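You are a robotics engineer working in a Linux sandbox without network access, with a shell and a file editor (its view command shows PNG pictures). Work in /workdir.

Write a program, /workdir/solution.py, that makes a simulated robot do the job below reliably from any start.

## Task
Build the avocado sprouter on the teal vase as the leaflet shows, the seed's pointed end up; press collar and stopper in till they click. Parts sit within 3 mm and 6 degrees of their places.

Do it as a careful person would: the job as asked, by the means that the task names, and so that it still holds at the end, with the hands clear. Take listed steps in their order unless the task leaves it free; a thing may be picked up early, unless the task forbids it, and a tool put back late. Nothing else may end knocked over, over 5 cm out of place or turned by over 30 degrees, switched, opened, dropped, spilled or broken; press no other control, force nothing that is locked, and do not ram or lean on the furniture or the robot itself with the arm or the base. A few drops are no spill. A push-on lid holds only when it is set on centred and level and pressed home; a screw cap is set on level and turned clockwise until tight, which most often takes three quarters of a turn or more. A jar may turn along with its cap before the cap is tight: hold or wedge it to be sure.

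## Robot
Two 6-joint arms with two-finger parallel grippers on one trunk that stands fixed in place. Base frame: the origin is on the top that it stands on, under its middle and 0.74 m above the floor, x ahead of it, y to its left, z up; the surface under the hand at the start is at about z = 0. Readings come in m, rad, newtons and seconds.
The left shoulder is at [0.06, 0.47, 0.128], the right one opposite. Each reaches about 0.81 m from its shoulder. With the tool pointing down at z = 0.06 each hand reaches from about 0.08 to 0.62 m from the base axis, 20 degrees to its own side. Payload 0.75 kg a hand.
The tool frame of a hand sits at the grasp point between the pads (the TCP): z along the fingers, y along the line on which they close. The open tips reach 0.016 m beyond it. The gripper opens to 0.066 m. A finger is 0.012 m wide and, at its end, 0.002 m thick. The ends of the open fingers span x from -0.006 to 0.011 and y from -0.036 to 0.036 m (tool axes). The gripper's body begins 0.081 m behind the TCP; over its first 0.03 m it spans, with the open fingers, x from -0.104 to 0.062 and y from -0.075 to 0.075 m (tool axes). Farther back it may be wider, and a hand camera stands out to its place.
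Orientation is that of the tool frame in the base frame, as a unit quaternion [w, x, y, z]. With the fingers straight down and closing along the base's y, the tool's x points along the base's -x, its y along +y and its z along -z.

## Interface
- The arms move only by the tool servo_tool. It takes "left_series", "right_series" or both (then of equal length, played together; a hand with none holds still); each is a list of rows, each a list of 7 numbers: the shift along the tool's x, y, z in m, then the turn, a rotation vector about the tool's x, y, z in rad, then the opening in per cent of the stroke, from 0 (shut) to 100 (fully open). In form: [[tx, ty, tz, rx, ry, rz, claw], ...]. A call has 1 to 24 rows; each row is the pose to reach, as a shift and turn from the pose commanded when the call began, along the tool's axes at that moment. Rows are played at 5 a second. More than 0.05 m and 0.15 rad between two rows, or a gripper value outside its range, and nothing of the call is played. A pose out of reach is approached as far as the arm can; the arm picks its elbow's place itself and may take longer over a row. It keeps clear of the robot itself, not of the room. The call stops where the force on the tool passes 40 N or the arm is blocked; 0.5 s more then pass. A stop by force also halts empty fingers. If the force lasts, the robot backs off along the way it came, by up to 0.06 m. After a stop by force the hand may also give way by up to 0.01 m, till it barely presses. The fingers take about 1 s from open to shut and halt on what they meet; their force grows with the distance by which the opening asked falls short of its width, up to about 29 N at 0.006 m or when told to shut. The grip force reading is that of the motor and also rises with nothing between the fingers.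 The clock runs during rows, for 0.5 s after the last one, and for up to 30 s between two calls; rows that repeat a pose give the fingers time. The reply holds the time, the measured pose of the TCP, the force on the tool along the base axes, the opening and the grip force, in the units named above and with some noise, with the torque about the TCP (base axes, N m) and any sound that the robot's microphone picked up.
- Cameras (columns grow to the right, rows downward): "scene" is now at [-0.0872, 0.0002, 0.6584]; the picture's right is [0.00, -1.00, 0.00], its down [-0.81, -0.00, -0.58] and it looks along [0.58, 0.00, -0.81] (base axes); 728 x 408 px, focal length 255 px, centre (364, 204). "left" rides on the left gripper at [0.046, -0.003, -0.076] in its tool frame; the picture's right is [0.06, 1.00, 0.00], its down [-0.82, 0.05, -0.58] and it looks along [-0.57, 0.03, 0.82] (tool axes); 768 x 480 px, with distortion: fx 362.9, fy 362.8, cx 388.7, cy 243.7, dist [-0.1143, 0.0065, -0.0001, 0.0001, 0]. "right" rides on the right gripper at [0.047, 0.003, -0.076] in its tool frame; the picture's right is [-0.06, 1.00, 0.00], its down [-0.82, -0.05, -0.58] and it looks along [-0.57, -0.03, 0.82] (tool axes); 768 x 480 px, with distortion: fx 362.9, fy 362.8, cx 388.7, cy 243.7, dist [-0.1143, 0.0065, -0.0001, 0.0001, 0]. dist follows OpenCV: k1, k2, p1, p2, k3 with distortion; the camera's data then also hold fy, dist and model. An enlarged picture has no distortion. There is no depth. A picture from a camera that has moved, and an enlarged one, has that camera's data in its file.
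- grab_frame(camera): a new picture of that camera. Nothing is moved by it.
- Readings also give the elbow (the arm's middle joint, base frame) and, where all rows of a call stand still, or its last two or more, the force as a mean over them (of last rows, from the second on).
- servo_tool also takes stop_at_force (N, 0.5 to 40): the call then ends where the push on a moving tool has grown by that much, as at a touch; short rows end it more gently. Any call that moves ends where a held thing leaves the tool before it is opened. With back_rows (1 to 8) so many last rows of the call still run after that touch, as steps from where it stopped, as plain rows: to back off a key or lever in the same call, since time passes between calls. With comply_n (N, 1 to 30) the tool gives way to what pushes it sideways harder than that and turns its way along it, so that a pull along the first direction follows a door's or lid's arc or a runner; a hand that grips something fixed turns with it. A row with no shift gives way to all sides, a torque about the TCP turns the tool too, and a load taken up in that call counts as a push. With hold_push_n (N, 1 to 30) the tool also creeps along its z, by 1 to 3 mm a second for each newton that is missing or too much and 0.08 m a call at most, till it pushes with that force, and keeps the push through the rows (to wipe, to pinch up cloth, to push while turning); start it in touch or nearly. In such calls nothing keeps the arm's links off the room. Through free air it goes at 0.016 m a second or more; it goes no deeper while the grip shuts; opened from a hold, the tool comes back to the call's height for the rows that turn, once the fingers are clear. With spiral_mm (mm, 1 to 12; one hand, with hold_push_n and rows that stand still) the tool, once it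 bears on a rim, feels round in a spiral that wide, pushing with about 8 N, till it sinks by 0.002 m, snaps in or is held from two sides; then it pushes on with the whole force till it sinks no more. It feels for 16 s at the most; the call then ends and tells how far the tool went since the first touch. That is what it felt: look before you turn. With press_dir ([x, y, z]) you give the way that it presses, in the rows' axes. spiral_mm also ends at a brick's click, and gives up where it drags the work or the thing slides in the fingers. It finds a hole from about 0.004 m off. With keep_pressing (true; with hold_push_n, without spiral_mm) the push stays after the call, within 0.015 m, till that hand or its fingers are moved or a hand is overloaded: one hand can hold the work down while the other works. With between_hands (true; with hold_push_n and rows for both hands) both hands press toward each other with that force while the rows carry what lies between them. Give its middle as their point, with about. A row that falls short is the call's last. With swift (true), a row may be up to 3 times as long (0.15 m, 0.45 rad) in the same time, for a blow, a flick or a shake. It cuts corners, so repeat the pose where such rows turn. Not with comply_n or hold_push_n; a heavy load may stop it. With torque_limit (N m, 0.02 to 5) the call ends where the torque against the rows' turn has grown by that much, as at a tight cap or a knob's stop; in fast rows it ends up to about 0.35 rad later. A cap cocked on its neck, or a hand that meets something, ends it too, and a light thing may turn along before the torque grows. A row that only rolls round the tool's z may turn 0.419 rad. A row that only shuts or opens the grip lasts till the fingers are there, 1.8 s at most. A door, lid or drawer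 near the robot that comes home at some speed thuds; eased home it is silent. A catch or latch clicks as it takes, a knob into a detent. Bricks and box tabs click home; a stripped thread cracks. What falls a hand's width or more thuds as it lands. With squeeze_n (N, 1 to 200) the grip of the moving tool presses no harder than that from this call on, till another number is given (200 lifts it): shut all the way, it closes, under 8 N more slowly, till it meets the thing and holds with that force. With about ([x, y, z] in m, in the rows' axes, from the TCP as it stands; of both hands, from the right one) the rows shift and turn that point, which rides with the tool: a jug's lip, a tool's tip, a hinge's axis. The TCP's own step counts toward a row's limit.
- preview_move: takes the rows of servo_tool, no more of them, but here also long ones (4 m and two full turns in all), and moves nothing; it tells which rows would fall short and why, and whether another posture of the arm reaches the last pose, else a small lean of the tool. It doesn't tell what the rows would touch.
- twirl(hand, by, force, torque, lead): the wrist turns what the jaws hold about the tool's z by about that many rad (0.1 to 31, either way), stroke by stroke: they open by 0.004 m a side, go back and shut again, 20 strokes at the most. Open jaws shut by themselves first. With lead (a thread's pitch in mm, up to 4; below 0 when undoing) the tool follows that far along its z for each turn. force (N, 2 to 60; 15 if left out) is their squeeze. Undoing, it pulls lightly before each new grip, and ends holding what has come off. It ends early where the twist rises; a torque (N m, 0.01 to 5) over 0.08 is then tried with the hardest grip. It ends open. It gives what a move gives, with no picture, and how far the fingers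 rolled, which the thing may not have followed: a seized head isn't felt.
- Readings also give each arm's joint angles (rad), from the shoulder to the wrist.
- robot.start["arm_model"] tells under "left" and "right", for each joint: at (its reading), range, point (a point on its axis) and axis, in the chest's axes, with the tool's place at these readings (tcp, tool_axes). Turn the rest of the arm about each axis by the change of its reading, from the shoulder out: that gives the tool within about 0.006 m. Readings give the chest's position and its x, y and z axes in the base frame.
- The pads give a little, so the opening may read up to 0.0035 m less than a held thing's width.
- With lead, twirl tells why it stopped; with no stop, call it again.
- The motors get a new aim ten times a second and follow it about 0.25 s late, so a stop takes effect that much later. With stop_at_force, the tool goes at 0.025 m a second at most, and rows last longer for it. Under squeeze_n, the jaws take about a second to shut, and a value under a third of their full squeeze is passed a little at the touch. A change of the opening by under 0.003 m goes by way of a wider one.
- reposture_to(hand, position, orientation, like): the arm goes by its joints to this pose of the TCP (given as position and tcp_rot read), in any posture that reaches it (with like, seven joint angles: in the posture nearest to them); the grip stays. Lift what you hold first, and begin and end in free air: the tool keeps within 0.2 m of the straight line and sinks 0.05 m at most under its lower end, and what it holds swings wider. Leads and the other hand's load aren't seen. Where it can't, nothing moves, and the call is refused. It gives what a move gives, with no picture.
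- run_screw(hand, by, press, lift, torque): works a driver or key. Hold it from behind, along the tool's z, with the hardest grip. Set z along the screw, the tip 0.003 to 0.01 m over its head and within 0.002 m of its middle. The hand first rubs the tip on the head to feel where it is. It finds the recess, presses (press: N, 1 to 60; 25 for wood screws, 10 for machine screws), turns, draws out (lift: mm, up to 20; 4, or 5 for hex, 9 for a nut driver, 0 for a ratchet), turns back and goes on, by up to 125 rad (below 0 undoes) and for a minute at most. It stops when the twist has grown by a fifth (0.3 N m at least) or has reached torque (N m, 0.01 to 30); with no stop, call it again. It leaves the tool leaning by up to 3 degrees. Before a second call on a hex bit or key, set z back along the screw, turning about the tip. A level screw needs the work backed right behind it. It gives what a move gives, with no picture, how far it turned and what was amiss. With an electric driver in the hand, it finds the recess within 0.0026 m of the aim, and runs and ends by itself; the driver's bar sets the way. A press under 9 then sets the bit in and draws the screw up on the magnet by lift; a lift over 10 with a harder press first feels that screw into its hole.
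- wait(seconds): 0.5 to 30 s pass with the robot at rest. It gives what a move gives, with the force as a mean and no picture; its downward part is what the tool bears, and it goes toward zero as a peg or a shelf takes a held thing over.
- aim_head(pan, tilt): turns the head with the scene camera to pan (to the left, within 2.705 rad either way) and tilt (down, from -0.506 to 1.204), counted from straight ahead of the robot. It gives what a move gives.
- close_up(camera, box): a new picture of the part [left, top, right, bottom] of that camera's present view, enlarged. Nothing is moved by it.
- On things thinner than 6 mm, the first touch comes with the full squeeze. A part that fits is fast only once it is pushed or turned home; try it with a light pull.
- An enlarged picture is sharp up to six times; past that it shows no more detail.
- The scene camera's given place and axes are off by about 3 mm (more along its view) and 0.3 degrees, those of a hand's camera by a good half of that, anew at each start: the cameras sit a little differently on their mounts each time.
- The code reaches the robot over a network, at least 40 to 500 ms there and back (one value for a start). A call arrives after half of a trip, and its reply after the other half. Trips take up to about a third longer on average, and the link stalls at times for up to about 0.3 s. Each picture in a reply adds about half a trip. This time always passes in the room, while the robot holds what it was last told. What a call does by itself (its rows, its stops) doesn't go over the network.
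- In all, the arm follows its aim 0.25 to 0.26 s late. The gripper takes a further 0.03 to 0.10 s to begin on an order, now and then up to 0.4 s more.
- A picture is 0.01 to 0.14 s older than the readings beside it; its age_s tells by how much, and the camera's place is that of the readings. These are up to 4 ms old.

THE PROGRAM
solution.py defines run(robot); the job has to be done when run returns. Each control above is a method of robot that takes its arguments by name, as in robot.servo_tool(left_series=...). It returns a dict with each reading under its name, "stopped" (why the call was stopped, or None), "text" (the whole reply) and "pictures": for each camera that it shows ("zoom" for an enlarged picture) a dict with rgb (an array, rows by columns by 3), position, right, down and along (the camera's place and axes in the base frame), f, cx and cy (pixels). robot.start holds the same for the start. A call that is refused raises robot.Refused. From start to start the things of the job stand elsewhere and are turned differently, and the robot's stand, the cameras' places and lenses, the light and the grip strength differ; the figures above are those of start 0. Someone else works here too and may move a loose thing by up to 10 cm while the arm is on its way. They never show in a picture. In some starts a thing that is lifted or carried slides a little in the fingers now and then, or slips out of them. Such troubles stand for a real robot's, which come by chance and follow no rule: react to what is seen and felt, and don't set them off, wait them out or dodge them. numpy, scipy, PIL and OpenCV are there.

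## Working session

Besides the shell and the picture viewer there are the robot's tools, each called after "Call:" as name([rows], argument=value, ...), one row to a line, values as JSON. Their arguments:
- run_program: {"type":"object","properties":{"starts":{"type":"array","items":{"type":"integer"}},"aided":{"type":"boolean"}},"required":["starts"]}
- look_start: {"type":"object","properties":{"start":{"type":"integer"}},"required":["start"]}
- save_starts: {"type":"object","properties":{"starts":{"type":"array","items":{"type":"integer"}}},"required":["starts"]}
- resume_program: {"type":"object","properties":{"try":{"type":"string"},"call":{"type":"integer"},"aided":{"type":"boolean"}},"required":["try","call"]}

Start 0 reads:
clock: 0.0
left_position: [0.2696, 0.1032, 0.283]
left_tcp_rot: [-0.004, 0.003, 1.0, 0.007]
left_wrist_force: [0.1, 1.3, 0.1]
left_ft_torque: [-0.05, 0.03, 0.02]
left_grip_width: 0.0657
left_gripper_force: 0.0
left_joint angles: [1.052, 0.267, 0.0, 1.03, 0.0, 1.861, 1.045]
left_elbow: [0.1286, 0.3518, 0.4037]
right_position: [0.3165, -0.1544, 0.2397]
right_tcp_rot: [-0.006, -0.003, 1.0, -0.005]
right_wrist_force: [0.1, 0.2, -0.6]
right_ft_torque: [0.01, 0.03, -0.01]
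right_grip_width: 0.0658
right_gripper_force: 0.2
right_joint angles: [0.887, 0.175, 0.0, 1.307, 0.003, 1.676, 0.881]
right_elbow: [0.1292, -0.3849, 0.4126]
chest position: [-0.0001, -0.0, 0.128]
chest axes: [[1.0, 0.0, 0.0], [0.0, 1.0, 0.0], [0.0, 0.0, 1.0]]
head pan, tilt: [0.003, 0.949]
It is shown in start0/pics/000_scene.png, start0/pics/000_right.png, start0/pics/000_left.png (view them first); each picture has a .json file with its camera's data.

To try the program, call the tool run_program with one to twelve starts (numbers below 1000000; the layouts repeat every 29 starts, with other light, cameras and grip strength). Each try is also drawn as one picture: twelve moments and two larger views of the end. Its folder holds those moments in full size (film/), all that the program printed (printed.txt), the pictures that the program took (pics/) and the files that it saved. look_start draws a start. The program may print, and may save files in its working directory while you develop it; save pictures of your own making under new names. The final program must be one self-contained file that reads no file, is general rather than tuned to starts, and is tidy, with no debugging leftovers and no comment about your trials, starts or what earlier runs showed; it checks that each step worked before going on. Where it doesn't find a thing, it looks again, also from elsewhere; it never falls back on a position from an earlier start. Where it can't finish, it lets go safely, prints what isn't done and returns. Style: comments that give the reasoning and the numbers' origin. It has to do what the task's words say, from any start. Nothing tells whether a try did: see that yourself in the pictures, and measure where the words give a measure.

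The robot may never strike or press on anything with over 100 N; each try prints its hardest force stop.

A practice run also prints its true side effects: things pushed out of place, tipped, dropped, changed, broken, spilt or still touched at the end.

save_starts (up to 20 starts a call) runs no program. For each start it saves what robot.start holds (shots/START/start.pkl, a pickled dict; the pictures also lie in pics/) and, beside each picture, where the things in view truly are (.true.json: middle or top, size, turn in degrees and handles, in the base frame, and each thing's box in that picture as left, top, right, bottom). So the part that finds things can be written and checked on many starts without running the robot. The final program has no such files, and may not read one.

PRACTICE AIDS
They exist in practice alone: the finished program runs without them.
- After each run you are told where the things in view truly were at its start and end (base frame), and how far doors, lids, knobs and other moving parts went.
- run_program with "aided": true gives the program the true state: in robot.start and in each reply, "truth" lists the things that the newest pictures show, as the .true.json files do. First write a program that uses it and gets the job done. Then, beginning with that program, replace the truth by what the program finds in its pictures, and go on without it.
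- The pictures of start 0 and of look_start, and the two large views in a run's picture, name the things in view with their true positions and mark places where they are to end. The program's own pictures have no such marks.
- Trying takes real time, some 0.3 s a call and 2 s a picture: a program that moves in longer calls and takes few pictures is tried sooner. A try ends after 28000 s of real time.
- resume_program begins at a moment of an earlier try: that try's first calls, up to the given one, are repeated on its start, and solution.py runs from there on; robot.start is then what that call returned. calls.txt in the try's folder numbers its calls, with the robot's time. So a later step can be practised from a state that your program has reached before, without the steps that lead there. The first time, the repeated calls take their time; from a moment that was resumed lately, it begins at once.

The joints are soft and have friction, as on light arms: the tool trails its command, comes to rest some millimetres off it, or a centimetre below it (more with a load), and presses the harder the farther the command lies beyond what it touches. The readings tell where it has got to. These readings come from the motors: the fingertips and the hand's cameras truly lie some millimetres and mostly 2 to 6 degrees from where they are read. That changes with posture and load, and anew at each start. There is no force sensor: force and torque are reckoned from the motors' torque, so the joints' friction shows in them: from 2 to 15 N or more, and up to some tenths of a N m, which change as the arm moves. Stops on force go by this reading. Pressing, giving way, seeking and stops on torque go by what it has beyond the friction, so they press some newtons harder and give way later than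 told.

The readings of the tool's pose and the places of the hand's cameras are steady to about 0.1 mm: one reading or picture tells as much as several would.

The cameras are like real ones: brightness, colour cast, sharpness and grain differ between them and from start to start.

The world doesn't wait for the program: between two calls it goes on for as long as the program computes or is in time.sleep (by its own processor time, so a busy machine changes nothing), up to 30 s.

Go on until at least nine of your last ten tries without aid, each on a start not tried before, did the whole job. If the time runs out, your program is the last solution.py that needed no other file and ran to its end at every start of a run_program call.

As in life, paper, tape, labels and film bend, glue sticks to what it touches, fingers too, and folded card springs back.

```bash
cd /workdir; ls -laR . | head -50; cat start0/pics/*.json; nproc; free -g; python3 -c "import cv2, scipy, numpy; print(cv2.__version__, scipy.__version__, numpy.__version__)"; pip list 2>/dev/null
```

```text
.:
total 16
drwxr-xr-x  4 agent agent 4096 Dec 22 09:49 .
drwxr-xr-x 22 root  root  4096 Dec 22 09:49 ..
drwxr-xr-x  2 agent agent 4096 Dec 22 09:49 pics
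drwxr-xr-x  3 agent agent 4096 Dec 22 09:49 start0

./pics:
total 8
drwxr-xr-x 2 agent agent 4096 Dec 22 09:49 .
drwxr-xr-x 4 agent agent 4096 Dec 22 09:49 ..

./start0:
total 12
drwxr-xr-x 3 agent agent 4096 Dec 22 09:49 .
drwxr-xr-x 4 agent agent 4096 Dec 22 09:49 ..
drwxr-xr-x 2 agent agent 4096 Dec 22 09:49 pics

./start0/pics:
total 1228
drwxr-xr-x 2 agent agent   4096 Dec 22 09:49 .
drwxr-xr-x 3 agent agent   4096 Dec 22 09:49 ..
-rw-r--r-- 1 agent agent    276 Jan  1  1970 000_left.json
-rw-r--r-- 1 agent agent 428790 Jan  1  1970 000_left.png
-rw-r--r-- 1 agent agent    279 Jan  1  1970 000_right.json
-rw-r--r-- 1 agent agent 421745 Jan  1  1970 000_right.png
-rw-r--r-- 1 agent agent    196 Jan  1  1970 000_scene.json
-rw-r--r-- 1 agent agent 383644 Jan  1  1970 000_scene.png
{"position": [0.2233, 0.1011, 0.3597], "right": [-0.0558, 0.9983, 0.0151], "down": [0.8204, 0.0372, 0.5705], "along": [0.569, 0.0443, -0.8212], "f": 362.9, "cx": 388.7, "cy": 243.7, "fy": 362.8, "dist": [-0.1143, 0.0065, -0.0001, 0.0001, 0], "model": "radial", "age_s": 0.025}{"position": [0.2707, -0.1511, 0.317], "right": [0.0544, 0.9985, -0.0097], "down": [0.8233, -0.0394, 0.5664], "along": [0.5651, -0.0387, -0.8242], "f": 362.9, "cx": 388.7, "cy": 243.7, "fy": 362.8, "dist": [-0.1143, 0.0065, -0.0001, 0.0001, 0], "model": "radial", "age_s": 0.024}{"position": [-0.0872, 0.0002, 0.6584], "right": [0.0028, -1.0, 0.0], "down": [-0.8129, -0.0023, -0.5823], "along": [0.5823, 0.0016, -0.8129], "f": 254.7, "cx": 364.0, "cy": 204.0, "age_s": 0.044}2
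               total        used        free      shared  buff/cache   available
Mem:               3           0           3           0           0           3
Swap:              0           0           0
4.12.0 1.16.1 2.3.5
```

View /workdir/start0/pics/000_scene.png

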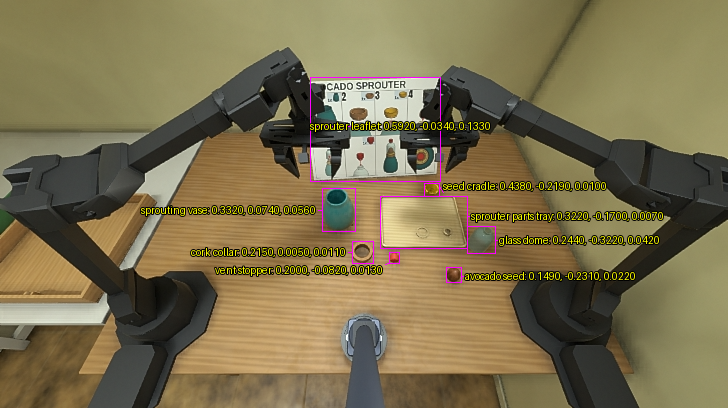

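View /workdir/start0/pics/000_right.png

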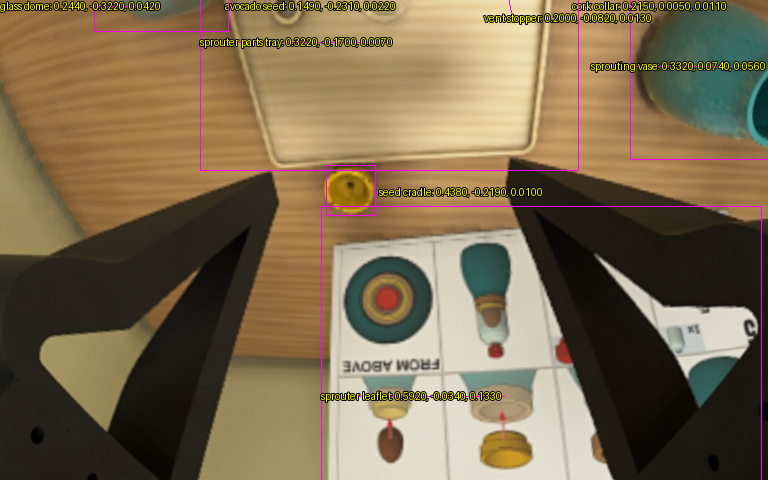

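View /workdir/start0/pics/000_left.png

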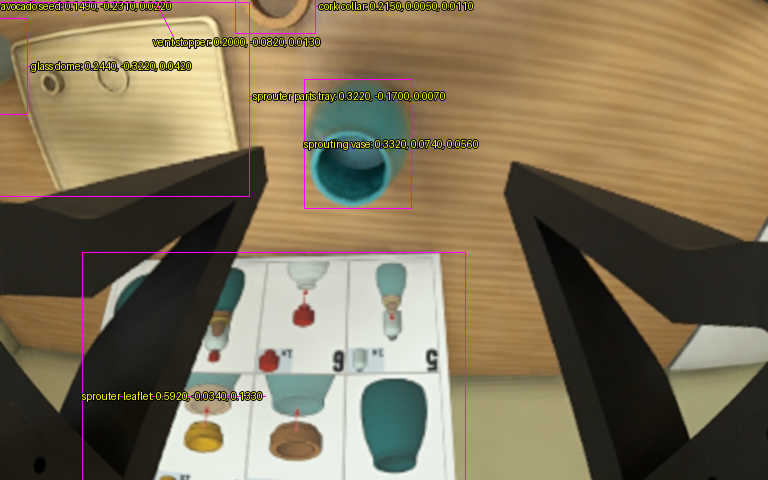

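Call:
save_starts(starts=[0,1,2,3,4,5,6,7,8,9,10,11,12,13,14])

```text
shots/0: start.pkl, pics/000_scene.true.json, pics/000_right.true.json, pics/000_left.true.json
shots/1: start.pkl, pics/000_scene.true.json, pics/000_right.true.json, pics/000_left.true.json
shots/2: start.pkl, pics/000_scene.true.json, pics/000_right.true.json, pics/000_left.true.json
shots/3: start.pkl, pics/000_scene.true.json, pics/000_right.true.json, pics/000_left.true.json
shots/4: start.pkl, pics/000_scene.true.json, pics/000_right.true.json, pics/000_left.true.json
shots/5: start.pkl, pics/000_scene.true.json, pics/000_right.true.json, pics/000_left.true.json
shots/6: start.pkl, pics/000_scene.true.json, pics/000_right.true.json, pics/000_left.true.json
shots/7: start.pkl, pics/000_scene.true.json, pics/000_right.true.json, pics/000_left.true.json
shots/8: start.pkl, pics/000_scene.true.json, pics/000_right.true.json, pics/000_left.true.json
shots/9: start.pkl, pics/000_scene.true.json, pics/000_right.true.json, pics/000_left.true.json
shots/10: start.pkl, pics/000_scene.true.json, pics/000_right.true.json, pics/000_left.true.json
shots/11: start.pkl, pics/000_scene.true.json, pics/000_right.true.json, pics/000_left.true.json
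shots/12: start.pkl, pics/000_scene.true.json, pics/000_right.true.json, pics/000_left.true.json
shots/13: start.pkl, pics/000_scene.true.json, pics/000_right.true.json, pics/000_left.true.json
shots/14: start.pkl, pics/000_scene.true.json, pics/000_right.true.json, pics/000_left.true.json
```

Call:
look_start(start=1)

```text
clock: 0.0
left_position: [0.268, 0.1087, 0.2865]
left_tcp_rot: [-0.003, 0.003, 1.0, 0.006]
left_wrist_force: [-0.5, 0.9, -0.5]
left_ft_torque: [-0.03, -0.02, 0.0]
left_grip_width: 0.0658
left_gripper_force: 0.0
left_joint angles: [1.049, 0.248, 0.0, 1.045, 0.0, 1.862, 1.042]
left_elbow: [0.1262, 0.3556, 0.4042]
right_position: [0.3246, -0.1372, 0.2396]
right_tcp_rot: [-0.005, -0.003, 1.0, -0.006]
right_wrist_force: [0.5, -0.5, -1.0]
right_ft_torque: [-0.03, 0.01, 0.03]
right_grip_width: 0.0659
right_gripper_force: 0.0
right_joint angles: [0.899, 0.244, 0.0, 1.211, 0.002, 1.702, 0.892]
right_elbow: [0.1402, -0.3673, 0.4036]
chest position: [0.0001, -0.0001, 0.128]
chest axes: [[1.0, 0.0, 0.0], [0.0, 1.0, 0.0], [0.0, 0.0, 1.0]]
head pan, tilt: [-0.435, 1.166]
pictures: runs/002_start1/pics/000_scene.png, runs/002_start1/pics/000_right.png, runs/002_start1/pics/000_left.png
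```

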